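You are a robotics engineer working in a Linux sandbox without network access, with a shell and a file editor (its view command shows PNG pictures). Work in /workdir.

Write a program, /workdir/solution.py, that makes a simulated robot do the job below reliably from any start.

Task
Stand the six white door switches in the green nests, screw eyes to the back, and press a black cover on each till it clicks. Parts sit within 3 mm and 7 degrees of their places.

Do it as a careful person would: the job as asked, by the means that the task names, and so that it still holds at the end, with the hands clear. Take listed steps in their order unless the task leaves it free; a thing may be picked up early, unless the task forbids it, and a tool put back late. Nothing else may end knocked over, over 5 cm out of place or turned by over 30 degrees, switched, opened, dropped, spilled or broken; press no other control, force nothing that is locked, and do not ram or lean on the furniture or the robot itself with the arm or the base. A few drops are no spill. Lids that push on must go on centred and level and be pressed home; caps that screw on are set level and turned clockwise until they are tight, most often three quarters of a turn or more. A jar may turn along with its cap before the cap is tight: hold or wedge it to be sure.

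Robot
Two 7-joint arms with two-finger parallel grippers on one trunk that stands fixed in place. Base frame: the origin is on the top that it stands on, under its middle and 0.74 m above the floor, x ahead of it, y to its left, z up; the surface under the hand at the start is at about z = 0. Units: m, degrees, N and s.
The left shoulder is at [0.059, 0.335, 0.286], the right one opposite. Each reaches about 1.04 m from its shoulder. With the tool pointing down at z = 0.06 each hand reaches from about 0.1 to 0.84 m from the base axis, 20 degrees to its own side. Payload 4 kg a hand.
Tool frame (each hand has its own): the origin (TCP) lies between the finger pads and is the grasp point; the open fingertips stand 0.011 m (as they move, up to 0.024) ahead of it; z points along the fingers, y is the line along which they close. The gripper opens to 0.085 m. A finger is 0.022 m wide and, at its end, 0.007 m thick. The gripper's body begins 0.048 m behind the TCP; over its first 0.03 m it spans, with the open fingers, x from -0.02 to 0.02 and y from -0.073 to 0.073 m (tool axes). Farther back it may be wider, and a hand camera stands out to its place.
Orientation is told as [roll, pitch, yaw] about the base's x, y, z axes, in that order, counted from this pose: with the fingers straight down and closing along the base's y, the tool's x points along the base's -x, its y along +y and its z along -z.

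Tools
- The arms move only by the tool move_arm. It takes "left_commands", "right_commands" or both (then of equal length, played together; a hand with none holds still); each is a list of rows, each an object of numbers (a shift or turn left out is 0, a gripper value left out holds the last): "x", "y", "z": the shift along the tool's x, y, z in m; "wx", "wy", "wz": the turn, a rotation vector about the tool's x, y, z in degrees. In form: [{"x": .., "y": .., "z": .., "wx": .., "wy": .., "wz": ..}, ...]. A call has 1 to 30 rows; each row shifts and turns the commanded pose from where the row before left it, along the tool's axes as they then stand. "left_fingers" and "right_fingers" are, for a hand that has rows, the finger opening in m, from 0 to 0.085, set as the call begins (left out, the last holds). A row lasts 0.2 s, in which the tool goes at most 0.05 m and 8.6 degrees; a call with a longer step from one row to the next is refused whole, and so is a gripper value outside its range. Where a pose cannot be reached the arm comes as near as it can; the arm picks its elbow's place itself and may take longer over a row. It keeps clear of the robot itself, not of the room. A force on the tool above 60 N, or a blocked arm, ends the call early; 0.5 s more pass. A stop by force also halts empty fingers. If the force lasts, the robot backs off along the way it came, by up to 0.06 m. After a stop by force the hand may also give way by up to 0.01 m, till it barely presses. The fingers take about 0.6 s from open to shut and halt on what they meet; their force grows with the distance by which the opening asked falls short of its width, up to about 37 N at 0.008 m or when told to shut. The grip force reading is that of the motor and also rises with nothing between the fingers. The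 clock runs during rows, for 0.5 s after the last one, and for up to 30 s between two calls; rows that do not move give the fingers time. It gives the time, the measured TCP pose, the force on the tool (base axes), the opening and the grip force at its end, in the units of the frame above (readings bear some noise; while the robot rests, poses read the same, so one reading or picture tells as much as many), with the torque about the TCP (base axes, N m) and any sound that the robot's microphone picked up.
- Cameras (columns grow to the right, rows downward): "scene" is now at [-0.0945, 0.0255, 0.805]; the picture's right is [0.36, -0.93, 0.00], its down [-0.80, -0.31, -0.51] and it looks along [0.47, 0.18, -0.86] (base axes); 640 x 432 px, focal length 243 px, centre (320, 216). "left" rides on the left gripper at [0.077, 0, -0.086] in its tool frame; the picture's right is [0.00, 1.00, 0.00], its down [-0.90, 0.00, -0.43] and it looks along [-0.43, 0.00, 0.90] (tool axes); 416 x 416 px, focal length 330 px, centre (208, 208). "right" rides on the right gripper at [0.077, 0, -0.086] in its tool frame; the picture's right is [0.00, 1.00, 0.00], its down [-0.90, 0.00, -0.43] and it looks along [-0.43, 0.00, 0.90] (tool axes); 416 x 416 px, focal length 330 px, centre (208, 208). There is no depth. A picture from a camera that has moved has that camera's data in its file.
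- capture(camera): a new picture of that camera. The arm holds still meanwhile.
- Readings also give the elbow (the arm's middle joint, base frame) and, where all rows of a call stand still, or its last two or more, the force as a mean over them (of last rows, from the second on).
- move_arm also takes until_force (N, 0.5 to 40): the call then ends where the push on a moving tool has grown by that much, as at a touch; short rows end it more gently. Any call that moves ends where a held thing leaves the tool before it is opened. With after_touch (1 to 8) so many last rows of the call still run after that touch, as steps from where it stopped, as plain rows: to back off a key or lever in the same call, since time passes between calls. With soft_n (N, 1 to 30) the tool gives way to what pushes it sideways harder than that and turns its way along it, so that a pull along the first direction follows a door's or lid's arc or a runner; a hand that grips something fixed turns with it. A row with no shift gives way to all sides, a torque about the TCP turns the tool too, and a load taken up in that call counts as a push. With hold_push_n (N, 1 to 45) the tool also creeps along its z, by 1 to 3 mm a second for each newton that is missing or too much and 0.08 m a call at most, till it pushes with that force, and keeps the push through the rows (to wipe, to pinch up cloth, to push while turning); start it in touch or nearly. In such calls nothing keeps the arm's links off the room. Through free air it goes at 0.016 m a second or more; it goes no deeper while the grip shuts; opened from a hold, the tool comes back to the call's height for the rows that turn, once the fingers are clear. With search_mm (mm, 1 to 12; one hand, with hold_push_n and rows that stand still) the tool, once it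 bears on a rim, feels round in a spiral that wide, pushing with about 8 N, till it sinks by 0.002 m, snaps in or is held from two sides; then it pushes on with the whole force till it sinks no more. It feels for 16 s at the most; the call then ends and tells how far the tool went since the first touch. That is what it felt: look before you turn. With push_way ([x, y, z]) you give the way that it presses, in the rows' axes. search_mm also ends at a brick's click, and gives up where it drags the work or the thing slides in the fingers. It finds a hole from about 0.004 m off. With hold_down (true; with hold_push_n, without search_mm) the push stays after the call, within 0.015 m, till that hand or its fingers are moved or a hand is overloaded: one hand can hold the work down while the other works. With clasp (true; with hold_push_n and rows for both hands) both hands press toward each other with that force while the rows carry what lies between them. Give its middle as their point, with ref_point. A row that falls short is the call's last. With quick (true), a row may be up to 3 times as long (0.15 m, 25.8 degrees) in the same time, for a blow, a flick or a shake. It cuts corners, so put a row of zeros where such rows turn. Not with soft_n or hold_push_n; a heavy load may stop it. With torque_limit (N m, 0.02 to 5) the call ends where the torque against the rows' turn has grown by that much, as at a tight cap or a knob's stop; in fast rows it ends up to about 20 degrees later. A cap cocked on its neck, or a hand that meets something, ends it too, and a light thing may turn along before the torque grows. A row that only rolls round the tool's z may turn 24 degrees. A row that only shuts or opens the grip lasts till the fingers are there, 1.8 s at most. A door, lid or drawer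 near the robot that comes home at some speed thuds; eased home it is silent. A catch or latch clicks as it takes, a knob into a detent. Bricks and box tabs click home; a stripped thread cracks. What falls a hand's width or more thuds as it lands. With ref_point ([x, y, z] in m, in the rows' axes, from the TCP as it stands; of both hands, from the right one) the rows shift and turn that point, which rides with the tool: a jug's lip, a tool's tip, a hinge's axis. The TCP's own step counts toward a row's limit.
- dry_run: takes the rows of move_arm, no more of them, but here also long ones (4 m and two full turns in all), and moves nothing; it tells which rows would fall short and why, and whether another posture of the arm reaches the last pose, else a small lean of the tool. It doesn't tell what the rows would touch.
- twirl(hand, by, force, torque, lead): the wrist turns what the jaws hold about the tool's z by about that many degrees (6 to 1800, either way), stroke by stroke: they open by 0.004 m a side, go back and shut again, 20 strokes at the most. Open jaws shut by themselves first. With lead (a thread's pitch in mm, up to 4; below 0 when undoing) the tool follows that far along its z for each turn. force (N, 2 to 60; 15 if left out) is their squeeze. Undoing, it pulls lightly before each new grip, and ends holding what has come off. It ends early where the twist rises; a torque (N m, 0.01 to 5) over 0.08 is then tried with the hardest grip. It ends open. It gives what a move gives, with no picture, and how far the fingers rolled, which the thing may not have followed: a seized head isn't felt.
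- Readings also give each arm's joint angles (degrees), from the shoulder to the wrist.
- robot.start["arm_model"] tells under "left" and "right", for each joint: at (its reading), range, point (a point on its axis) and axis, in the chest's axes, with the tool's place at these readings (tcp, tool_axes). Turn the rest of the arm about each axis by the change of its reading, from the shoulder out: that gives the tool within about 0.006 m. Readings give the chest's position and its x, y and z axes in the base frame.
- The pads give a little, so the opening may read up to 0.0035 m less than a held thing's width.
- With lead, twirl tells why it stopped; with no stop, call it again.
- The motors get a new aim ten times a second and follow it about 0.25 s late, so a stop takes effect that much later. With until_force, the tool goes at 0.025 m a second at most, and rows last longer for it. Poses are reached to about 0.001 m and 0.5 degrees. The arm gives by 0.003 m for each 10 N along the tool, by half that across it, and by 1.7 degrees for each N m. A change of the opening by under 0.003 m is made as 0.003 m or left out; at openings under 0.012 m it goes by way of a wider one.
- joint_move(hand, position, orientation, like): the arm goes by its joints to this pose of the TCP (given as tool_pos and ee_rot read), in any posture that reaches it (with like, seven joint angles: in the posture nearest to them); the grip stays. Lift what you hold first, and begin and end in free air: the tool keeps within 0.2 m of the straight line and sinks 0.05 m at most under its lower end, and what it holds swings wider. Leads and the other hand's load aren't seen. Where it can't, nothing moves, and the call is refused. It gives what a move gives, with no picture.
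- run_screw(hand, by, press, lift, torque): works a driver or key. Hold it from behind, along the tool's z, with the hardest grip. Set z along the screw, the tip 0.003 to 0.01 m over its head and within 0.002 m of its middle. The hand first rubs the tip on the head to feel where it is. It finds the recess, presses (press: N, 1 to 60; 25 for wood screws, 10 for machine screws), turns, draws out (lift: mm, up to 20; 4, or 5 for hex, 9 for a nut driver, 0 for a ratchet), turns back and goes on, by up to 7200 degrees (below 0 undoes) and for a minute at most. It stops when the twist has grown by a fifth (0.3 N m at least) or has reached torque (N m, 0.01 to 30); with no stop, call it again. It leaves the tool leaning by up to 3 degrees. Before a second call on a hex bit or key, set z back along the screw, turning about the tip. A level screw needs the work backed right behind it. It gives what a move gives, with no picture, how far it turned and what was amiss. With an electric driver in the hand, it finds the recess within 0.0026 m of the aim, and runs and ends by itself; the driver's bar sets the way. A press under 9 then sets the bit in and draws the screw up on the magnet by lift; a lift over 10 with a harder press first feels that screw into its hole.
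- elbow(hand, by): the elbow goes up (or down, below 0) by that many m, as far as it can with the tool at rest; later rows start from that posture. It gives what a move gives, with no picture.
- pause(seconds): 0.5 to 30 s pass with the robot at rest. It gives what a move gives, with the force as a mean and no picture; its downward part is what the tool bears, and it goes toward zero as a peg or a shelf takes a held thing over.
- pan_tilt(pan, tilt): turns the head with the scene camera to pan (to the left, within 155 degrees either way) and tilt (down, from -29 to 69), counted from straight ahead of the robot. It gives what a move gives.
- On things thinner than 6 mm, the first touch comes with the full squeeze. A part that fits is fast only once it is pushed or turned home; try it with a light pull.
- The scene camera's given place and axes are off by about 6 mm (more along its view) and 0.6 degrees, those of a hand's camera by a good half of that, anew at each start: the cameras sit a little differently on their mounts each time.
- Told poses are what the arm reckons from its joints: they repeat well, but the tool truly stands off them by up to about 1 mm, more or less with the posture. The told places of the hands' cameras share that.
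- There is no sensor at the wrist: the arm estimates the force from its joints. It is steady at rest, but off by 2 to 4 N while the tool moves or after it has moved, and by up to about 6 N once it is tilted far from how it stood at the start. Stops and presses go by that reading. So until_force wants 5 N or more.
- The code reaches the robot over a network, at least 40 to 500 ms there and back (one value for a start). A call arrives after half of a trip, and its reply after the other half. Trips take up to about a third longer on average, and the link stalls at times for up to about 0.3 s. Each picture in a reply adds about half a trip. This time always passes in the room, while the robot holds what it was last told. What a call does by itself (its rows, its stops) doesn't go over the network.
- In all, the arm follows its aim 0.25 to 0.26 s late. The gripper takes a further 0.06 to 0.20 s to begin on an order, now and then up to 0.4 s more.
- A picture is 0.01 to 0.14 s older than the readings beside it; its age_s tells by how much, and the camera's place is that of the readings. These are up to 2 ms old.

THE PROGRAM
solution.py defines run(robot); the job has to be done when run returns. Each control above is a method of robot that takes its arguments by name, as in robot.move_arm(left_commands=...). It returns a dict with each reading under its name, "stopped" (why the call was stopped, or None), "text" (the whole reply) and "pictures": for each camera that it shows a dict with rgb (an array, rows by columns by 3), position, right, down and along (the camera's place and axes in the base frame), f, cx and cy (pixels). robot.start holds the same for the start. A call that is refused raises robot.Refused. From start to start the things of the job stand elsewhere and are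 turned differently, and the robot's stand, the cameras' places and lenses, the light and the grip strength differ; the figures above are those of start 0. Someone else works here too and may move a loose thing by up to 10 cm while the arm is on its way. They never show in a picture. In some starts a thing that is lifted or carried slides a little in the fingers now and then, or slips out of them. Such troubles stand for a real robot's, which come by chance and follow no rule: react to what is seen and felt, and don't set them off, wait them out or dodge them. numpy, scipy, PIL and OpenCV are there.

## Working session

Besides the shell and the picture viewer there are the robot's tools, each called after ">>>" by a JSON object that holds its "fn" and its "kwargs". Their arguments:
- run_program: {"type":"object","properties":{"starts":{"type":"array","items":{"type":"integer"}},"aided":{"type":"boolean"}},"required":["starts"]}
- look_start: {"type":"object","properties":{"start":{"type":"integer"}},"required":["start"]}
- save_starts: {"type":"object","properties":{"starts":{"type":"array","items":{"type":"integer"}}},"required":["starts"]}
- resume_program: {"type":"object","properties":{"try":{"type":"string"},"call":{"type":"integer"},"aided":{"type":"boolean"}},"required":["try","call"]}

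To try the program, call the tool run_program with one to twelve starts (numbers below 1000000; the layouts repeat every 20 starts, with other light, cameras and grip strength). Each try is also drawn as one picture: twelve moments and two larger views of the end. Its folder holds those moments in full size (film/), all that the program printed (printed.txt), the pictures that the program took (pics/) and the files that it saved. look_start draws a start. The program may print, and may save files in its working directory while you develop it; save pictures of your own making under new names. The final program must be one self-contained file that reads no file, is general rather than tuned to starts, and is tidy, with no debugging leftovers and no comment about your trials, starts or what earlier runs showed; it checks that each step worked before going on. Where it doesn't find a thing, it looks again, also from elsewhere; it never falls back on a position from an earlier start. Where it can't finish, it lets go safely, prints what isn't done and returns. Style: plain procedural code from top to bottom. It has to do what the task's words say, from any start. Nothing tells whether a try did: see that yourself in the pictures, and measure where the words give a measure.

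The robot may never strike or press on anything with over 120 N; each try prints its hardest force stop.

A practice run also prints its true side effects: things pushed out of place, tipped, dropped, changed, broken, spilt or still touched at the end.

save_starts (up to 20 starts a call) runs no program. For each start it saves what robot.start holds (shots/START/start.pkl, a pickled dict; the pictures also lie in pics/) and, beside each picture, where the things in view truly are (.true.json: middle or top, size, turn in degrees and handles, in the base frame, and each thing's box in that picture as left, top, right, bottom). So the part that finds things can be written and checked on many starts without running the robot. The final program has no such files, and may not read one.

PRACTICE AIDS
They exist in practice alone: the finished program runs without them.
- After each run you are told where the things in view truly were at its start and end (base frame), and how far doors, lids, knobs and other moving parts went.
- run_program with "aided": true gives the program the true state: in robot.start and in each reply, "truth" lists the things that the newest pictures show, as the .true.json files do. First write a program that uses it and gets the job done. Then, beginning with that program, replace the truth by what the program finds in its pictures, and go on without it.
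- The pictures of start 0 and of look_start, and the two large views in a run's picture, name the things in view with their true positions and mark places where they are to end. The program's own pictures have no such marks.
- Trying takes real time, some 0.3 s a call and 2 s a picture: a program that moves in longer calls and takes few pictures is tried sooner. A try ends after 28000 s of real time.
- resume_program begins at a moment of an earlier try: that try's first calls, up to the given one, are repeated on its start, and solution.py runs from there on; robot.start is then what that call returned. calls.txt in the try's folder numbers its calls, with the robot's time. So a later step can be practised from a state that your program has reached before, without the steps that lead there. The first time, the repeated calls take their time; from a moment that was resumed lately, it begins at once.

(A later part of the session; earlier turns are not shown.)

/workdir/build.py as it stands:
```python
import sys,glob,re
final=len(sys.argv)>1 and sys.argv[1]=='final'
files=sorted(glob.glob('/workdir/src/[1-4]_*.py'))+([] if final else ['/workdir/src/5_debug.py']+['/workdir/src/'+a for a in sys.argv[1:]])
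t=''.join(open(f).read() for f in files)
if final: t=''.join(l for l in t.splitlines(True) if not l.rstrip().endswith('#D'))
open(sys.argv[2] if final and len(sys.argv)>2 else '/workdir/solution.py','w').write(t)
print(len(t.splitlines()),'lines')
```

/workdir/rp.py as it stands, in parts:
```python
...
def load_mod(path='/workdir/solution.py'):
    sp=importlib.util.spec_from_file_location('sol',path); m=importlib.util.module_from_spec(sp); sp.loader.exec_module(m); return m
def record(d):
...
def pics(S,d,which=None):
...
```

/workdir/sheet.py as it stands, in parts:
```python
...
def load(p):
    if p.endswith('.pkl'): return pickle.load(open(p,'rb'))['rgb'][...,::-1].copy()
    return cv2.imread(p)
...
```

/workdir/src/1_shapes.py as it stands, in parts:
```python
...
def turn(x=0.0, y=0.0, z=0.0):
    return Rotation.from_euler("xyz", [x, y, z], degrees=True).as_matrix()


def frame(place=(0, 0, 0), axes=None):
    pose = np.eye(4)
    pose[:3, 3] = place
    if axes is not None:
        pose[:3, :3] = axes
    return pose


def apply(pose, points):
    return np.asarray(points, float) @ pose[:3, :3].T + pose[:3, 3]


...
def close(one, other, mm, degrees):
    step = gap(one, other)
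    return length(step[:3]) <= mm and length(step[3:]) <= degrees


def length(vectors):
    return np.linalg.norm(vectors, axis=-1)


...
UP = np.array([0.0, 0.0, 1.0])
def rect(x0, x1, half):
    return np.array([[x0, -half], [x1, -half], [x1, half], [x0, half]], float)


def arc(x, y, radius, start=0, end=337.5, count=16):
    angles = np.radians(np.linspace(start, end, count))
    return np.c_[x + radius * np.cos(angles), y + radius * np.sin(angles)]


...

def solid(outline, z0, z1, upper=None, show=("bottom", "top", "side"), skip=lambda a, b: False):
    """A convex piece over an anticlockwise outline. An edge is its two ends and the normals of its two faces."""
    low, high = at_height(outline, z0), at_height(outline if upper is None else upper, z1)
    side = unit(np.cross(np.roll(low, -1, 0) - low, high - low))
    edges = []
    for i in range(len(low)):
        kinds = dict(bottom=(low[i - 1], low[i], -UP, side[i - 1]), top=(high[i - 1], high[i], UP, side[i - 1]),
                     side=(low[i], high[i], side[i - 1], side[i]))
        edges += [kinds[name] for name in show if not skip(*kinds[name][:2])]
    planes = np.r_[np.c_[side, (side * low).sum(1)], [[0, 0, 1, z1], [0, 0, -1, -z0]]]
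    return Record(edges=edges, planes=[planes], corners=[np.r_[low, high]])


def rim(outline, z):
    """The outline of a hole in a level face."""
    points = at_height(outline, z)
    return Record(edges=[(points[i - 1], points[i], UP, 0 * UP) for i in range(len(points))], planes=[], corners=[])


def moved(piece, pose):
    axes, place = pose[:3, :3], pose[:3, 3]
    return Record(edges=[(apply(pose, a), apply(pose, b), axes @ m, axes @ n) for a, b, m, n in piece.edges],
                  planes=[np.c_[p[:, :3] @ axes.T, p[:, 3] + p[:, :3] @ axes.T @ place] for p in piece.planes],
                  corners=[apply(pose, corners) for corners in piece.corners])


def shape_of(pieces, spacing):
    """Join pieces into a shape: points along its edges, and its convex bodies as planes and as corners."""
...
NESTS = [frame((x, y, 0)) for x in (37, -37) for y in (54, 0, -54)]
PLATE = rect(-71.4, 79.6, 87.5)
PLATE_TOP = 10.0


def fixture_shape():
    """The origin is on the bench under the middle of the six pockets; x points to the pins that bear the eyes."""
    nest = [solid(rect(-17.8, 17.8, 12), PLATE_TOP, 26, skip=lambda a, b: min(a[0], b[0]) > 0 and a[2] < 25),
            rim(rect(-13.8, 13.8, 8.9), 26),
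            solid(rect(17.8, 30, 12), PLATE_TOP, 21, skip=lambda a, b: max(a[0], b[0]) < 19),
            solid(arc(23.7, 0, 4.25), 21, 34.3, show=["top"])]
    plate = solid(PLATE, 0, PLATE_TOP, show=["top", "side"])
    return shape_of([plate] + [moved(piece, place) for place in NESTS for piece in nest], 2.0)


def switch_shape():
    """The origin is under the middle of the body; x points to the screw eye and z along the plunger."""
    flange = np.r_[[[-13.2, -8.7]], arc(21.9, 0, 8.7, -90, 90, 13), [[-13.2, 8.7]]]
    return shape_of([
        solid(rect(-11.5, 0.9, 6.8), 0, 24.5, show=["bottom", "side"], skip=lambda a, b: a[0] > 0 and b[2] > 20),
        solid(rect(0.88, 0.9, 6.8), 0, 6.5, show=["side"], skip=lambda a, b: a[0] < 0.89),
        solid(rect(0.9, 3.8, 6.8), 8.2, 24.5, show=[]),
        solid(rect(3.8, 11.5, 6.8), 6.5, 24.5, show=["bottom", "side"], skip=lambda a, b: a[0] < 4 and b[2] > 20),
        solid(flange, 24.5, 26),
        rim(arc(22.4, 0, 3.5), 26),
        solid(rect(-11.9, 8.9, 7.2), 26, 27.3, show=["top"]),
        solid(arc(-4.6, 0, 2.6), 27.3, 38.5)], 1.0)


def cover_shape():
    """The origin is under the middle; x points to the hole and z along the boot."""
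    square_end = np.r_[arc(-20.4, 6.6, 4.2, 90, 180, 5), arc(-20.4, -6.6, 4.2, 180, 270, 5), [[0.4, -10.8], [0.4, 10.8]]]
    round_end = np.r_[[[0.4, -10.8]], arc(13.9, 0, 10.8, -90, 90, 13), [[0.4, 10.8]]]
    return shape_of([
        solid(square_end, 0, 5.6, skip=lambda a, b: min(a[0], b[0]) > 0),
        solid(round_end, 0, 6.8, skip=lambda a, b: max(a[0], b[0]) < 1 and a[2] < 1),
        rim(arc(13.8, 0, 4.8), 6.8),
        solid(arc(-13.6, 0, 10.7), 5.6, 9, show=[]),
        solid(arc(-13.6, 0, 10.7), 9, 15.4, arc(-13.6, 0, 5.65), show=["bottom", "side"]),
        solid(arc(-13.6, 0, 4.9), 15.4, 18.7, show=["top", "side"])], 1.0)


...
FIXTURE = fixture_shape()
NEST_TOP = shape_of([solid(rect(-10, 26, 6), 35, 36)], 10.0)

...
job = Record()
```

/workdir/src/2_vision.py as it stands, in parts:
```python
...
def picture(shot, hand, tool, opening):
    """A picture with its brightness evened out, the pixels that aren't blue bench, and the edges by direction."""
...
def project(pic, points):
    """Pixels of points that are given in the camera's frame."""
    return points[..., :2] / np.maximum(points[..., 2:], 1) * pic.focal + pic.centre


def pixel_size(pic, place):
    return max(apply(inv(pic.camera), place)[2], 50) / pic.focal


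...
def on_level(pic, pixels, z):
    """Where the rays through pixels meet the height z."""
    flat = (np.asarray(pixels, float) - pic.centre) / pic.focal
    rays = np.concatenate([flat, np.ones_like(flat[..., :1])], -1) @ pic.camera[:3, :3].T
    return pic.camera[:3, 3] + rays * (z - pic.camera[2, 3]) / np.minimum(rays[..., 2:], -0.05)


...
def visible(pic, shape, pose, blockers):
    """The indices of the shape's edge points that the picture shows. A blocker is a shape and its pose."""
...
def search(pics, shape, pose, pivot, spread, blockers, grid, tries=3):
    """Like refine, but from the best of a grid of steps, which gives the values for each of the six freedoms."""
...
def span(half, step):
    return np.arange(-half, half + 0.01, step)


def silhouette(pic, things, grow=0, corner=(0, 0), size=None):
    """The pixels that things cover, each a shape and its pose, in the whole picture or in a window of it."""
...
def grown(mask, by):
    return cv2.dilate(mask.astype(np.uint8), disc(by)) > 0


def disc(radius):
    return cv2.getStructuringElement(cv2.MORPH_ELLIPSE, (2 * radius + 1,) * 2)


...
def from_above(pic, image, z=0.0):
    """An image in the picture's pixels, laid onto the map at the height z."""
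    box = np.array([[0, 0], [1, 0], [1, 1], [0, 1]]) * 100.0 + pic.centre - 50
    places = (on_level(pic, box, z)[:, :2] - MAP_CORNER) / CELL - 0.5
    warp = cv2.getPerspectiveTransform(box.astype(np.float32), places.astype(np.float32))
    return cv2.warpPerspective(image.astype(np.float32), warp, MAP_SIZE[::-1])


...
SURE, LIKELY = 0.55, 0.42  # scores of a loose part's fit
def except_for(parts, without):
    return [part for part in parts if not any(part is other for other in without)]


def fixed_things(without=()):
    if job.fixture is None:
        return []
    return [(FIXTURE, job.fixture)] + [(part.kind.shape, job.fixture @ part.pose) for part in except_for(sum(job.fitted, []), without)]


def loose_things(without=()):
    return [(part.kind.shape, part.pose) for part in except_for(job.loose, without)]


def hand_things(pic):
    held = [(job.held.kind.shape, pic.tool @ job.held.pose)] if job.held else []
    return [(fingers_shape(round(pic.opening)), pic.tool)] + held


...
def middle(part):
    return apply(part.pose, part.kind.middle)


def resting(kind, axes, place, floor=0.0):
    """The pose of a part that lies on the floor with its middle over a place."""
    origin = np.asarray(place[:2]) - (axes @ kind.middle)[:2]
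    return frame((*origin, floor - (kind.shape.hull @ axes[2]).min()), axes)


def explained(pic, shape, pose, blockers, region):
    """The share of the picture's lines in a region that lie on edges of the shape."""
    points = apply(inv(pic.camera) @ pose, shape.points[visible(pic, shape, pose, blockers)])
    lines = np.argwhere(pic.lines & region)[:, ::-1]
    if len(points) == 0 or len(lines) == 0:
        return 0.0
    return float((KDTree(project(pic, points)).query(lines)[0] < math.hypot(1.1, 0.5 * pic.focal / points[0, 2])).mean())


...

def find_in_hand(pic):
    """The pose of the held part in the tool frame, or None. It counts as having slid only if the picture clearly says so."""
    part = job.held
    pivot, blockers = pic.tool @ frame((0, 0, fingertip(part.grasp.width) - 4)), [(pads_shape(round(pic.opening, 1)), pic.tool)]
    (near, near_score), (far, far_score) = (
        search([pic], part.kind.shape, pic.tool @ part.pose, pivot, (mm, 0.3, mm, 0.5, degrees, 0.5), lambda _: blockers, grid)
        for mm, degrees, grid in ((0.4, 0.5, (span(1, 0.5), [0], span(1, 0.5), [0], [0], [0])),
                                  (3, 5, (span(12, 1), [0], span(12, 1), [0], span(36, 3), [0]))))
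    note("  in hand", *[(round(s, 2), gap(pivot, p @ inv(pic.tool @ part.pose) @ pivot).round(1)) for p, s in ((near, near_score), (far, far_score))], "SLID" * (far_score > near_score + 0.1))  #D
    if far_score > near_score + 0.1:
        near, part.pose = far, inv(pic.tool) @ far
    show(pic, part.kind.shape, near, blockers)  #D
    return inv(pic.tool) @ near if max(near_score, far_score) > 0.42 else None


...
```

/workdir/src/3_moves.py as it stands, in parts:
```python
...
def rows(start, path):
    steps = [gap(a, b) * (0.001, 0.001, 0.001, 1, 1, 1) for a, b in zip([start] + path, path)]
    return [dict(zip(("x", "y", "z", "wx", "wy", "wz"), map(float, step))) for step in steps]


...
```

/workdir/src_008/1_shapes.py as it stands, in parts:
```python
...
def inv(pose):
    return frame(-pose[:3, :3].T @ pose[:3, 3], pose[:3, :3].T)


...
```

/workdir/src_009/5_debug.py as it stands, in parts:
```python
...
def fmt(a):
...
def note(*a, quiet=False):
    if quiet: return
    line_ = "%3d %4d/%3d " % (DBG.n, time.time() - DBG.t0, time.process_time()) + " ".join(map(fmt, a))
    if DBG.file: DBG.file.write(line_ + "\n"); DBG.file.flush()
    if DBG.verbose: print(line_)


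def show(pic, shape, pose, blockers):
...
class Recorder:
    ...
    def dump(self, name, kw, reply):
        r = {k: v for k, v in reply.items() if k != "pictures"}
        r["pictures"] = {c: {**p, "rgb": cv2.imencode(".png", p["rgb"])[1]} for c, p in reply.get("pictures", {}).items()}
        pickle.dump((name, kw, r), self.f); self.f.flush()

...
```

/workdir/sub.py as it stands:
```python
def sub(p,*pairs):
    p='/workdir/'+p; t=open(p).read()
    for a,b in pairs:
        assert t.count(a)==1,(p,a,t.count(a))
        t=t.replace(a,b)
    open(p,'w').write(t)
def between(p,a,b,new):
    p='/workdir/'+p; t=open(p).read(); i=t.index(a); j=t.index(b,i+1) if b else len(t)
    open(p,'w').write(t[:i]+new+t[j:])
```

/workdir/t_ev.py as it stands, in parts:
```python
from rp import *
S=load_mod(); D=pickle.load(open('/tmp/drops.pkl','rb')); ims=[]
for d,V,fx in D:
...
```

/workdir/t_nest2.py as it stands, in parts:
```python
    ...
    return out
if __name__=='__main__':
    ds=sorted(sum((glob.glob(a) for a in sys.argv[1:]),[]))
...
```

View /workdir/v/a.png

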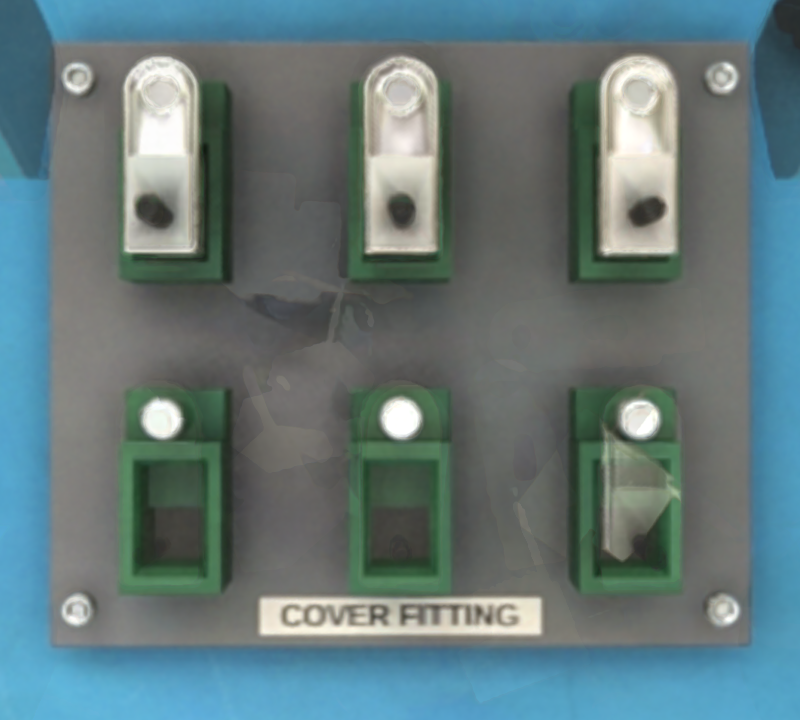

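```bash
cd /workdir && python3 - <<'E'
from sub import *
between('src/2_vision.py','def explained(pic, shape, pose, blockers, region):','def find_in_hand(pic):','''def in_front(pic):
    """What may hide a loose part."""
    return hand_things(pic) + (fixed_things() if pic.on_fixture else [])


def explained(pic, shape, pose, region):
    """The share of the picture's lines in a region that lie on edges of the shape."""
    points = apply(inv(pic.camera) @ pose, shape.points[visible(pic, shape, pose, in_front(pic))])
    lines = np.argwhere(pic.lines & region)[:, ::-1]
    if len(points) == 0 or len(lines) == 0:
        return 0.0
    return float((KDTree(project(pic, points)).query(lines)[0] < math.hypot(1.1, 0.5 * pic.focal / points[0, 2])).mean())


def coverage(pic, part):
    """How well a part fills a patch of the picture's evidence and explains the lines in it, from 0 to 1."""
    mask, margin = silhouette(pic, [(part.kind.shape, part.pose)]), round(2 / pixel_size(pic, middle(part)))
    inside, around = pic.evidence[mask], pic.evidence[grown(mask, 2 * margin + 2) & ~grown(mask, margin)]
    in_view = np.count_nonzero(inside) > 0.6 * max(len(inside), 30) and not (mask[[0, -1]].any() or mask[:, [0, -1]].any())
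    if not (in_view and part.kind.shade[0] < np.median(pic.rgb[mask, 0]) < part.kind.shade[1]):
        return 0.0
    filled, spilt = (inside > 0).sum() / np.count_nonzero(inside), (around > 0).mean()
    part.detail += [(round(explained(pic, part.kind.shape, part.pose, grown(mask, 3) & (pic.evidence != 0)), 2), round(float(filled), 2), round(float(spilt), 2))]  #D
    return filled * (1 - spilt) * explained(pic, part.kind.shape, part.pose, grown(mask, 3) & (pic.evidence != 0))


def fit_loose(pics, kind, pose):
    """Fit a loose part. In a single picture it keeps its height and tilt; in several it is free in all ways."""
    if len(pics) == 1:
        spread, grid = (4, 4, 0.7, 1, 1, 8), (span(5, 1), span(5, 1), [0], [0], [0], span(9, 3))
    else:
        spread, grid = (4, 4, 4, 12, 12, 12), [span(2, 2)] * 3 + [span(12, 6)] * 3
    pose, edges = search(pics, kind.shape, pose, frame(apply(pose, kind.middle)), spread, in_front, grid, tries=1)
    part = Record(kind=kind, pose=pose, seen=pics[0], stray=len(pics) > 1)
    part.detail = [round(edges, 2)]  #D
    part.score = math.sqrt(edges) * np.mean([coverage(pic, part) for pic in pics])
    return part


def overlap(pic, kind, pose, shifts):
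    """For each shift of a part, the evidence that it covers in the picture, in square mm."""
    place = apply(pose, kind.middle)
    size, centre = pixel_size(pic, place), np.rint(project(pic, apply(inv(pic.camera), place)))
    offsets = np.rint(project(pic, apply(inv(pic.camera), place + shifts)) - centre).astype(int)
    half, play = math.ceil(36 / size), np.abs(offsets).max()
    window = cv2.getRectSubPix(pic.evidence, (2 * int(half + play) + 1,) * 2, tuple(centre))
    mask = silhouette(pic, [(kind.shape, pose)], 0, centre - half, (2 * half + 1,) * 2)
    return cv2.matchTemplate(window, mask.astype(np.float32), cv2.TM_CCORR)[offsets[:, 1] + play, offsets[:, 0] + play] * size ** 2


def recognise(pics, guesses, rise, tries):
    """The part that best explains the evidence. A guess is a kind and a rough pose; rise says how unsure its height is."""
    shifts, ranked = np.array(list(product(span(14, 1.5), span(14, 1.5), span(rise, 2)))), []
    for kind, pose in guesses:
        scores = sum(overlap(pic, kind, pose, shifts) for pic in pics)
        ranked.append((scores.max(), kind, frame(shifts[scores.argmax()]) @ pose))
    ranked.sort(key=lambda guess: -guess[0])
    return max((fit_loose(pics, kind, pose) for _, kind, pose in ranked[:tries]), key=lambda part: part.score)


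def patches(pic, z):
    """The patches of evidence that have about the size of a part, each as its place at the height z and its pixels."""
    solid_evidence = cv2.morphologyEx((pic.evidence > 0).astype(np.uint8), cv2.MORPH_OPEN, disc(2))
    count, labels, stats, _ = cv2.connectedComponentsWithStats(solid_evidence)
    for label in range(1, count):
        corner, extent, area = stats[label, :2], stats[label, 2:4], stats[label, 4]
        place = on_level(pic, corner + extent / 2, z)
        size, whole = pixel_size(pic, place), (corner > 0).all() and (corner + extent < pic.size).all()
        if whole and 250 < area * size ** 2 < 3500 and extent.max() * size < 120 and size < 1.6:
            yield place, labels == label


def weigh_pixels(pic, on_fixture=False):
    """Mark each pixel as evidence: 1 for a thing, -1 for background, and 0 for what is hidden or already known.

    The fixture counts as known, or else as background on which a stray part shows by being lighter or darker than the plate.
    """
    known = silhouette(pic, hand_things(pic), 4)
    things, fixture = pic.other, silhouette(pic, fixed_things(), 2)
    if on_fixture:
        shade = pic.rgb[..., 0] / np.median(np.r_[pic.rgb[fixture & ~pic.greens & ~known, 0], [110] * 100])
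        things = things & ~pic.greens & (~fixture | (shade > 1.35) | (shade < 0.6))
        doubtful = [part for part in job.loose if part.score < SURE]
        known |= silhouette(pic, [(BRIGHT_SPOTS, job.fixture)] + fixed_things()[1:] + loose_things(doubtful), 2)
    else:
        known |= fixture
    pic.on_fixture, pic.evidence = on_fixture, np.where(known, 0, np.where(grown(things & ~known, 1), 1, -1)).astype(np.float32)


def take_stock(pic):
    """Bring the list of loose parts and the map into line with a picture."""
    weigh_pixels(pic)
    job.free |= from_above(pic, (pic.evidence != 0) & ~pic.other | silhouette(pic, fixed_things(), 3)) > 0.5
    doubtful = []
    for part in list(job.loose):
        again = fit_loose([pic], part.kind, part.pose)
        inside = pic.evidence[silhouette(pic, [(part.kind.shape, part.pose)])]
        if again.score > SURE:
            accept(again)
        elif len(inside) > 100 and (inside < 0).mean() > 0.6:
            job.loose = except_for(job.loose, [part])
            note("  gone", part.kind.name, part.pose)  #D
        else:
            doubtful.append(again)
    unknown = list(patches(pic, 8))
    for place, _ in unknown:
        guesses = [(kind, resting(kind, turn(z=yaw) @ rest, place))
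                   for kind in (SWITCH, COVER) for rest in kind.rests for yaw in range(0, 360, 15)]
        doubtful.append(recognise([pic], guesses, rise=0, tries=12))
        if doubtful[-1].score <= LIKELY: note("  unknown", doubtful[-1].kind.name, round(doubtful[-1].score, 2), doubtful[-1].detail, doubtful[-1].pose)  #D
    for part in sorted(doubtful, key=lambda part: -part.score):
        if part.score > LIKELY:
            accept(part)
    for _, patch in unknown:
        if not (silhouette(pic, loose_things()) & patch).any() and pic.evidence[grown(patch, 2)].all():
            job.free &= from_above(pic, patch) < 0.5


def accept(part):
    """List a part that has been seen. A doubtful fit doesn't replace a better one that says otherwise."""
    pic, rivals = part.seen, [other for other in job.loose if length(middle(other) - middle(part)) < 16]
    for other in rivals:
        alike = other.kind is part.kind and close(other.pose, part.pose, 10, 15)
        if other.seen is pic or not alike and part.score < min(SURE, other.score):
            return
        part.score = max(part.score, alike * other.score)
    note("  see", part.kind.name, round(part.score, 2), part.detail, part.pose)  #D
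    show(pic, part.kind.shape, part.pose, hand_things(pic))  #D
    job.loose = except_for(job.loose, rivals) + [part]
    mask = silhouette(pic, [(part.kind.shape, part.pose)], 2)
    job.free |= from_above(pic, grown(mask, 2)) > 0.5
    pic.evidence[mask] = 0


def find_stray(pics, place):
    """The part that lies any way up near a place, from pictures taken from several sides."""
    for pic in pics:
        weigh_pixels(pic, on_fixture=True)
    shade = np.median(np.concatenate([pic.rgb[patch, 0] for pic in pics for spot, patch in patches(pic, place[2])
                                      if length(spot - place) < 25] + [[0]]))
    kind = SWITCH if shade > 110 else COVER
    turns = Rotation.random(900, random_state=0).as_matrix()
    return recognise(pics, [(kind, frame(place - axes @ kind.middle, axes)) for axes in turns], rise=16, tries=25)


''')
sub('src/1_shapes.py',("NEST_TOP = ",'''BRIGHT_SPOTS = shape_of([solid(rect(-69, -59.4, 35.5), 9, PLATE_TOP)] + [moved(PIN, nest) for nest in NESTS]
                        + [solid(arc(x, y, 4.2), PLATE_TOP, 14) for x, y in product((-62.4, 70.6), (-80.5, 80.5))], 10.0)
NEST_TOP = '''),
('''skip=lambda a, b: max(a[0], b[0]) < 19),
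            solid(arc(23.7, 0, 4.25), 21, 34.3, show=["top"])]''','''skip=lambda a, b: max(a[0], b[0]) < 19), PIN]'''),
("PLATE_TOP = 10.0\n",'PLATE_TOP = 10.0\nPIN = solid(arc(23.7, 0, 4.25), 21, 34.3, show=["top"])\n'))
E
python3 build.py && cat > t_stray.py <<'E'
from rp import *
import time
from multiprocessing import Pool
D=pickle.load(open('/tmp/drops.pkl','rb'))
def one(job):
    d,V,fx,k=job; S=load_mod(); S.show=lambda *a:None; rec=record(d)
    ns=[n for n,_ in V[3*k:3*k+3]]; P=list(pics(S,d,ns).values()); lv=V[3*k][1]
    vars(S.job).update(fixture=fx[ns[0]],loose=[],free=np.zeros(S.MAP_SIZE,bool),fitted=[[S.Record(kind=q,pose=S.NESTS[i]@q.seat) for q in (S.SWITCH,S.COVER)[:lv[i]]] for i in range(6)])
    for p in P: S.take_stock(p)
    S.weigh_pixels(P[0],True); out=[]
    truth=[t for t in rec[ns[0]][2]['truth'] if t['name'] in('white door switch','black switch cover')]
    for place,_ in list(S.patches(P[0],20)):
        if S.length(place-S.job.fixture[:3,3])>135: continue
        t=time.time(); part=S.find_stray(P,place); 
        c=S.apply(part.pose,(0,0,14) if part.kind is S.SWITCH else (0,0,8)); tr=min(truth,key=lambda t:S.length(np.array(t['centre'])*1000-c))
        txt='%s %d %s %.2f %s err %s tilt %.0f/%s %.0fs'%(d[-3:],k,part.kind.name,part.score,S.fmt(part.detail),S.fmt((c-np.array(tr['centre'])*1000).round()),np.degrees(np.arccos(part.pose[2,2])),tr.get('tilt',0),time.time()-t)
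        ims=[]
        for p in P:
            u=S.project(p,S.apply(S.inv(p.camera),S.middle(part))); im=cv2.resize(cv2.getRectSubPix((255*np.clip(p.rgb[...,::-1]/255,0,1)**.7).astype(np.uint8),(80,80),tuple(np.rint(u))),None,fx=2.5,fy=2.5,interpolation=cv2.INTER_CUBIC)
            i=S.visible(p,part.kind.shape,part.pose,S.in_front(p))
            for a,b in (S.project(p,S.apply(S.inv(p.camera)@part.pose,part.kind.shape.points[i]))-np.rint(u)+40)*2.5:
                if 0<=a<200 and 0<=b<200: im[int(b),int(a)]=(0,0,255)
            ims.append(im)
        p=P[0]; u=S.project(p,S.apply(S.inv(p.camera),S.middle(part))); ev=cv2.resize(cv2.getRectSubPix(p.evidence,(80,80),tuple(np.rint(u))),None,fx=2.5,fy=2.5,interpolation=cv2.INTER_NEAREST)
        ims[2]=np.dstack([((ev+1)*127).astype(np.uint8)]*3)
        im=np.hstack(ims); cv2.putText(im,'%s %d %.2f'%(d[-3:],k,part.score),(3,15),0,0.5,(0,255,255),1)
        out.append((txt,im,dict(d=d,k=k,ns=ns,lv=lv,kind=part.kind.name,pose=part.pose,score=part.score,fixture=S.job.fixture)))
    return out
if __name__=='__main__':
    ks=[int(a) for a in sys.argv[1:]] or [2]
    R=sum(Pool(2).map(one,[(*x,k) for x in D for k in ks],1),[])
    for t,_,_ in R: print(t)
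    pickle.dump([r[2] for r in R],open('/tmp/strays.pkl','wb'))
    ims=[r[1] for r in R]; ims+=[0*ims[0]]*(-len(ims)%3)
    cv2.imwrite('v/a.png',np.vstack([np.hstack(ims[i:i+3]) for i in range(0,len(ims),3)]))
E
export OMP_NUM_THREADS=1 OPENBLAS_NUM_THREADS=1; time timeout 570 python3 t_stray.py
```

```text
1371 lines
100 2 switch 0.48 [0.64 [0.78 0.91 0.02] [0.71 0.77 0.03] [0.65 0.95 0.09]] err (6 7 1) tilt 72/80 18s
102 2 cover 0.12 [0.54 [0.3 0.99 0.32] [0.3 0.95 0.47] [0.29 0.99 0.57]] err (-0 -0 -13) tilt 177/146 17s
105 2 switch 0.57 [0.68 [0.75 1.0 0.0] [0.64 1.0 0.0] [0.66 1.0 0.01]] err (4 8 1) tilt 160/158 18s
105 2 switch 0.19 [0.4 [0.48 0.98 0.31] [0.43 0.91 0.42] [0.52 0.91 0.28]] err (-8 0 -6) tilt 33/43 13s
105 2 switch 0.35 [0.58 [0.73 0.96 0.29] [0.69 0.99 0.29] [0.64 0.88 0.3]] err (-0 11 -1) tilt 87/85 17s
107 2 switch 0.55 [0.74 [0.85 0.95 0.16] [0.83 0.88 0.1] [0.75 0.95 0.16]] err (-8 -3 1) tilt 85/85 15s
107 2 switch 0.34 [0.63 [0.63 0.84 0.12] [0.58 0.76 0.16] [0.72 0.89 0.25]] err (-7 2 3) tilt 63/57 15s
107 2 switch 0.26 [0.4 [0.54 0.91 0.07] [0.47 0.96 0.3] [0.56 0.96 0.17]] err (-7 12 -1) tilt 87/85 14s
109 2 cover 0.25 [0.46 [0.44 0.99 0.2] [0.57 0.97 0.18] [0.43 0.98 0.28]] err (5 -1 -0) tilt 19/0 12s
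109 2 cover 0.43 [0.68 [0.7 0.99 0.2] [0.7 1.0 0.29] [0.67 0.95 0.19]] err (-0 -0 -0) tilt 2/0 11s
111 2 switch 0.45 [0.79 [0.47 1.0 0.03] [0.57 1.0 0.02] [0.52 0.98 0.0]] err (8 -4 3) tilt 158/158 11s
114 2 cover 0.26 [0.58 [0.57 0.84 0.17] [0.58 0.9 0.34] [0.44 0.91 0.3]] err (-2 -0 -1) tilt 68/72 10s
114 2 cover 0.38 [0.81 [0.41 0.97 0.0] [0.4 0.98 0.0] [0.48 0.97 0.0]] err (-1 -0 -1) tilt 159/161 11s
117 2 switch 0.39 [0.7 [0.74 0.77 0.15] [0.71 0.72 0.24] [0.79 0.85 0.19]] err (-7 -5 4) tilt 64/63 11s
117 2 switch 0.50 [0.73 [0.72 0.97 0.19] [0.74 0.94 0.08] [0.67 0.98 0.18]] err (2 -7 6) tilt 43/43 11s
real	2m6.701s
user	3m58.157s
sys	0m1.702s
```

View /workdir/v/a.png

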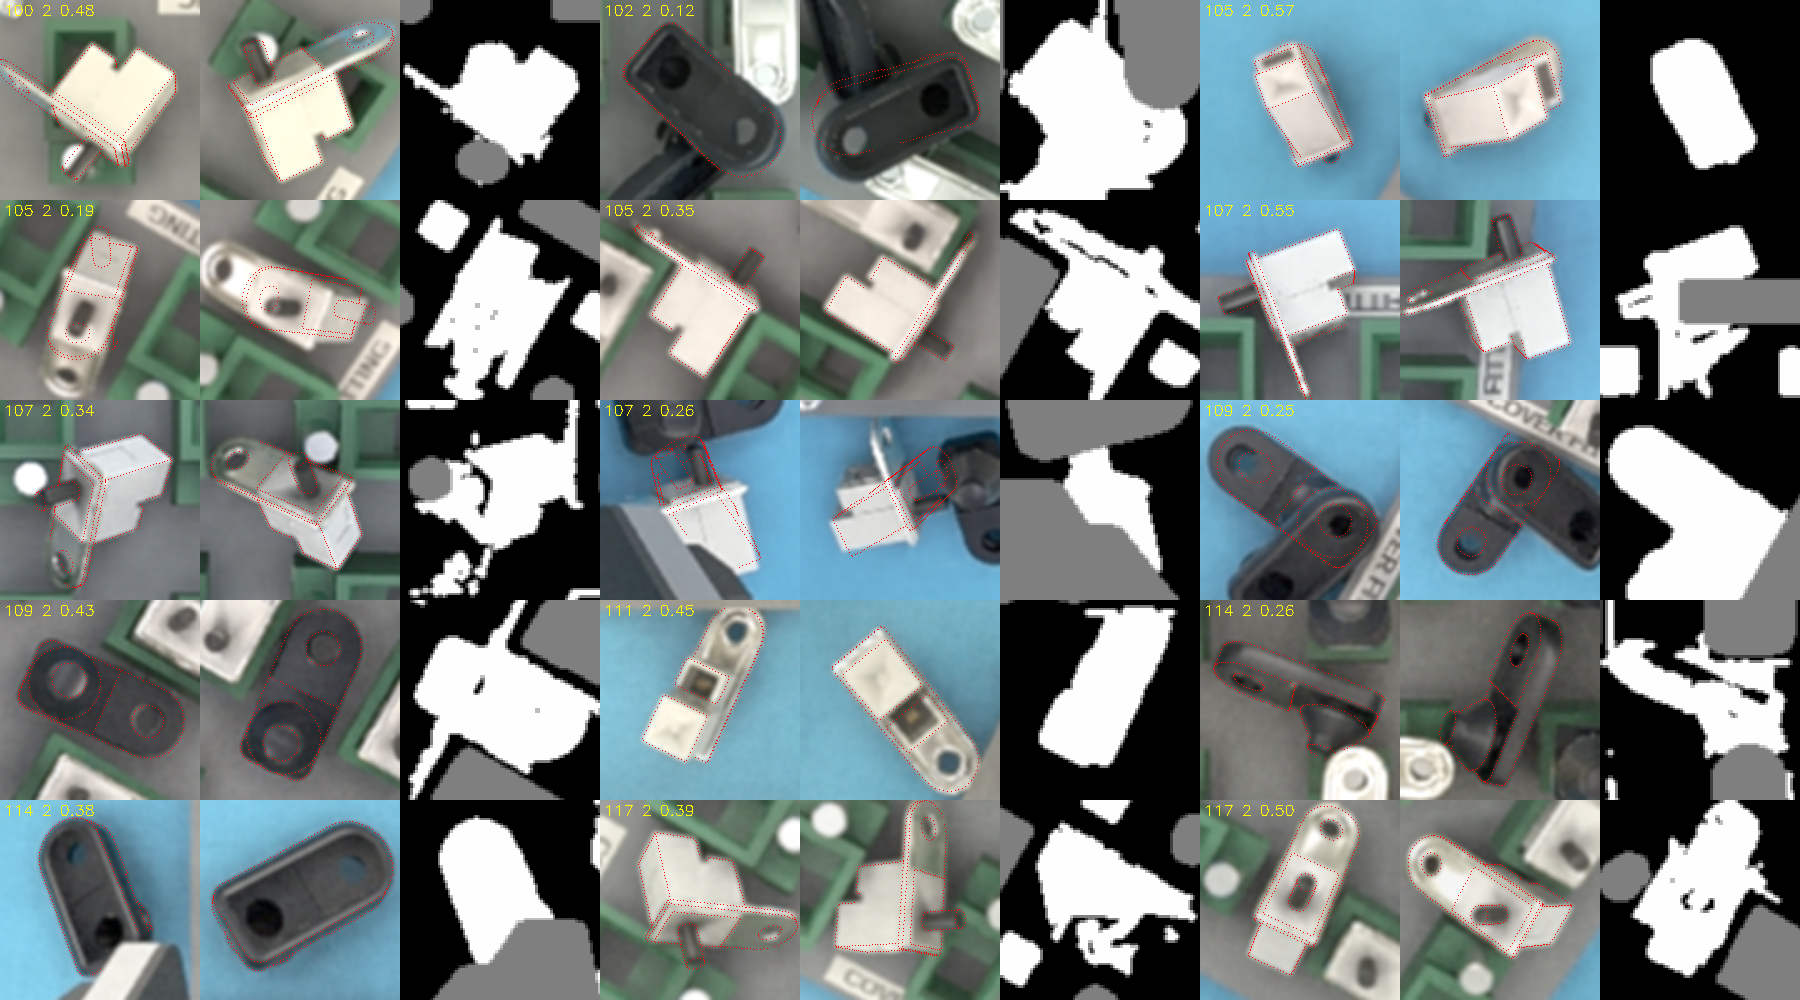

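```bash
cd /workdir && cat > t_under.py <<'E'
from rp import *
S=load_mod(); R=pickle.load(open('/tmp/strays.pkl','rb')); rows=[]
for idx,zs in ((12,(0,4.5)),(10,(6.5,24.5))):
  r=R[idx]; P=list(pics(S,r['d'],r['ns']).values())
  for z in zs:
    ims=[]
    for p in P:
        X,Y=np.meshgrid(np.arange(-30,34,.125),np.arange(-14,14,.125))
        px=S.project(p,S.apply(S.inv(p.camera)@r['pose'],np.stack([X,Y,X*0+z],-1))).astype(np.float32)
        im=cv2.remap(p.rgb,px[...,0],px[...,1],cv2.INTER_CUBIC)[...,::-1]*(2.6 if idx==12 else 1)
        im=np.clip(im,0,255).astype(np.uint8).copy()
        for x in range(-30,34,5):
            for y in range(-10,11,5): cv2.circle(im,(int((x+30)*8),int((y+14)*8)),2 if x==0 else 1,(0,0,255),-1)
        ims.append(im)
    rows.append(np.hstack(ims))
cv2.imwrite('v/a.png',np.vstack(rows))
E
python3 t_under.py
```

```text
(no output)
```

View /workdir/v/a.png

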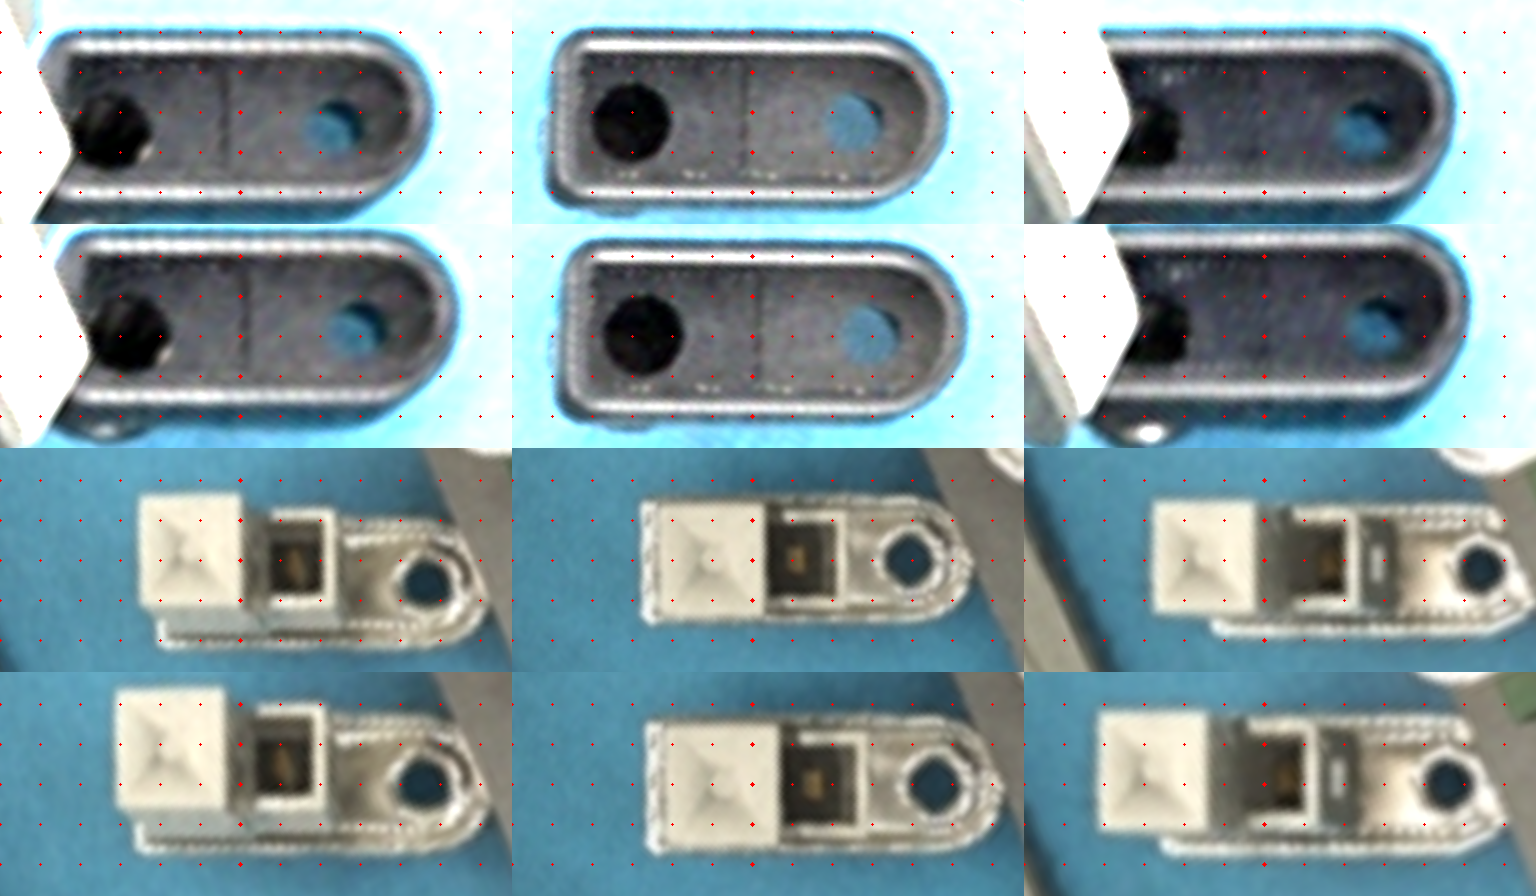

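```bash
cd /workdir && python3 - <<'E'
from sub import *
sub('src/1_shapes.py',
('''def solid(outline, z0, z1, upper=None, show=("bottom", "top", "side"), skip=lambda a, b: False):
    """A convex piece over an anticlockwise outline. An edge is its two ends and the normals of its two faces."""
''','''def solid(outline, z0, z1, upper=None, show=("bottom", "top", "side"), skip=lambda a, b: False, hollow=0.0):
    """A convex piece over an anticlockwise outline, hollow from below to some depth.

    An edge is its two ends and the normals of its two faces; show and skip say which edges can be seen in a picture.
    """
'''),("[0, 0, -1, -z0]]]","[0, 0, -1, -z0 - hollow]]]"),
('''def rim(outline, z):
    """The outline of a hole in a level face."""''','''def rim(outline, z, facing=UP):
    """The outline of a hole in a level face."""'''),("points[i], UP, 0 * UP)","points[i], facing, 0 * UP)"),
('''        rim(arc(22.4, 0, 3.5), 26),
''','''        rim(arc(22.4, 0, 3.5), 26),
        rim(arc(22.4, 0, 3.5), 24.5, -UP),
        rim(rect(4.2, 10.2, 5.2), 6.5, -UP),
'''),
('''        solid(square_end, 0, 5.6, skip=lambda a, b: min(a[0], b[0]) > 0),
        solid(round_end, 0, 6.8, skip=lambda a, b: max(a[0], b[0]) < 1 and a[2] < 1),
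''','''        solid(square_end, 0, 5.6, skip=lambda a, b: min(a[0], b[0]) > 0, hollow=4.5),
        solid(round_end, 0, 6.8, skip=lambda a, b: max(a[0], b[0]) < 1 and a[2] < 1, hollow=4.5),
        rim(np.r_[[[-21.6, -7.8]], arc(13.9, 0, 7.8, -90, 90, 9), [[-21.6, 7.8]]], 0, -UP),
        rim(arc(-13.6, 0, 4.8), 4.5, -UP),
        rim(arc(14.2, 0, 3.7), 4.5, -UP),
'''))
between('src/2_vision.py','def weigh_pixels(pic, on_fixture=False):','def take_stock(pic):','''def weigh_pixels(pic, stray=None):
    """Mark each pixel as evidence: 1 for a thing, -1 for background, and 0 for what is hidden or already known.

    The fixture counts as known, unless a stray part of some kind is sought: that shows by being lighter or darker than the plate.
    """
    things, known, fixture = pic.other, silhouette(pic, hand_things(pic), 4), silhouette(pic, fixed_things(), 2)
    if stray:
        shade = pic.rgb[..., 0] / np.median(np.r_[pic.rgb[fixture & ~pic.greens & ~known, 0], [110] * 100])
        things = things & ~pic.greens & (shade > np.where(fixture, 1.25, 0.6) if stray is SWITCH else shade < np.where(fixture, 0.62, 1))
        doubtful = [part for part in job.loose if part.score < SURE]
        known |= silhouette(pic, [(BRIGHT_SPOTS, job.fixture)] * (stray is SWITCH) + fixed_things()[1:] + loose_things(doubtful), 2)
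    else:
        known |= fixture
    pic.stray, pic.evidence = stray, np.where(known, 0, np.where(grown(things & ~known, 1), 1, -1)).astype(np.float32)


''')
between('src/2_vision.py','def find_stray(pics, place):','def find_in_hand(pic):','''def find_stray(pics, kind, place):
    """The best fit of a part that lies any way up near a place, in pictures taken from several sides."""
    for pic in pics:
        weigh_pixels(pic, kind)
    turns = Rotation.random(1500, random_state=0).as_matrix()
    return recognise(pics, [(kind, frame(place - axes @ kind.middle, axes)) for axes in turns], rise=16, tries=30)


''')
sub('src/2_vision.py',("if pic.on_fixture else","if pic.stray else"))
sub('t_stray.py',("S.weigh_pixels(P[0],True); out=[]","kind=S.COVER if min(lv) else S.SWITCH; S.weigh_pixels(P[0],kind); out=[]"),("S.find_stray(P,place)","S.find_stray(P,kind,place)"),("(0,0,14) if","(8.7,0,14) if"))
E
python3 build.py; export OMP_NUM_THREADS=1 OPENBLAS_NUM_THREADS=1; time timeout 570 python3 t_stray.py 0 2
```

```text
1375 lines
100 0 switch 0.18 [0.26 [0.84 0.67 0.04] [0.38 0.58 0.13] [0.87 0.38 0.0]] err (-56 27 -18) tilt 82/0 14s
100 2 switch 0.17 [0.38 [0.74 0.63 0.1] [0.3 0.53 0.11] [0.53 0.49 0.04]] err (-62 29 -27) tilt 118/0 14s
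100 2 switch 0.62 [0.73 [0.88 0.94 0.0] [0.8 0.76 0.0] [0.79 0.93 0.0]] err (1 -0 0) tilt 80/80 16s
102 0 cover 0.29 [0.54 [0.66 0.99 0.29] [0.64 0.99 0.47] [0.66 0.99 0.42]] err (1 -1 -3) tilt 130/127 16s
102 2 cover 0.17 [0.42 [0.63 1.0 0.34] [0.48 0.96 0.48] [0.29 0.99 0.54]] err (1 1 -12) tilt 160/146 17s
105 0 switch 0.13 [0.29 [0.81 0.64 0.11] [0.46 0.0 0.0] [0.78 0.34 0.02]] err (-57 80 -13) tilt 56/0 15s
105 0 switch 0.60 [0.68 [0.78 0.99 0.0] [0.68 1.0 0.0] [0.71 1.0 0.0]] err (-0 1 -2) tilt 160/158 15s
105 2 switch 0.60 [0.66 [0.76 0.99 0.0] [0.75 1.0 0.0] [0.74 1.0 0.0]] err (-0 1 -1) tilt 159/158 16s
105 2 switch 0.51 [0.69 [0.74 0.82 0.0] [0.76 0.86 0.0] [0.8 0.75 0.0]] err (-1 -0 -1) tilt 43/43 16s
105 2 switch 0.44 [0.6 [0.74 0.87 0.0] [0.73 0.87 0.0] [0.66 0.65 0.0]] err (-1 2 -2) tilt 87/85 15s
107 0 switch 0.54 [0.74 [0.85 0.83 0.0] [0.79 0.66 0.0] [0.79 0.84 0.0]] err (-0 -0 0) tilt 86/85 15s
107 2 switch 0.53 [0.72 [0.85 0.82 0.0] [0.83 0.66 0.0] [0.75 0.83 0.0]] err (0 -0 1) tilt 86/85 15s
107 2 switch 0.33 [0.58 [0.59 0.74 0.0] [0.51 0.66 0.0] [0.68 0.82 0.01]] err (-0 2 -2) tilt 70/57 17s
107 2 switch 0.19 [0.81 [0.71 0.87 0.0]] err (-0 1 0) tilt 86/85 23s
109 0 cover 0.40 [0.64 [0.7 0.99 0.23] [0.75 1.0 0.24] [0.56 1.0 0.27]] err (-1 -1 -4) tilt 145/137 17s
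109 2 cover 0.43 [0.64 [0.72 0.99 0.23] [0.78 0.99 0.25] [0.66 1.0 0.27]] err (-1 -1 -3) tilt 140/137 25s
109 2 cover 0.42 [0.66 [0.7 0.99 0.24] [0.69 1.0 0.3] [0.71 0.95 0.2]] err (-1 -0 -0) tilt 4/0 25s
111 2 switch 0.52 [0.77 [0.58 0.96 0.0] [0.7 0.94 0.0] [0.62 0.94 0.0]] err (-0 -0 1) tilt 157/158 23s
114 2 cover 0.26 [0.58 [0.59 0.86 0.21] [0.54 0.91 0.36] [0.51 0.93 0.32]] err (-2 -0 -1) tilt 68/72 24s
117 0 switch 0.59 [0.76 [0.78 0.91 0.0] [0.77 0.85 0.0] [0.71 0.93 0.0]] err (1 -1 1) tilt 43/43 24s
117 2 switch 0.45 [0.7 [0.73 0.71 0.0] [0.7 0.66 0.0] [0.79 0.82 0.0]] err (-0 -1 -0) tilt 65/63 19s
117 2 switch 0.55 [0.73 [0.71 0.91 0.0] [0.74 0.86 0.0] [0.67 0.93 0.0]] err (1 -1 0) tilt 43/43 18s
real	4m18.748s
user	7m49.406s
sys	0m2.965s
```

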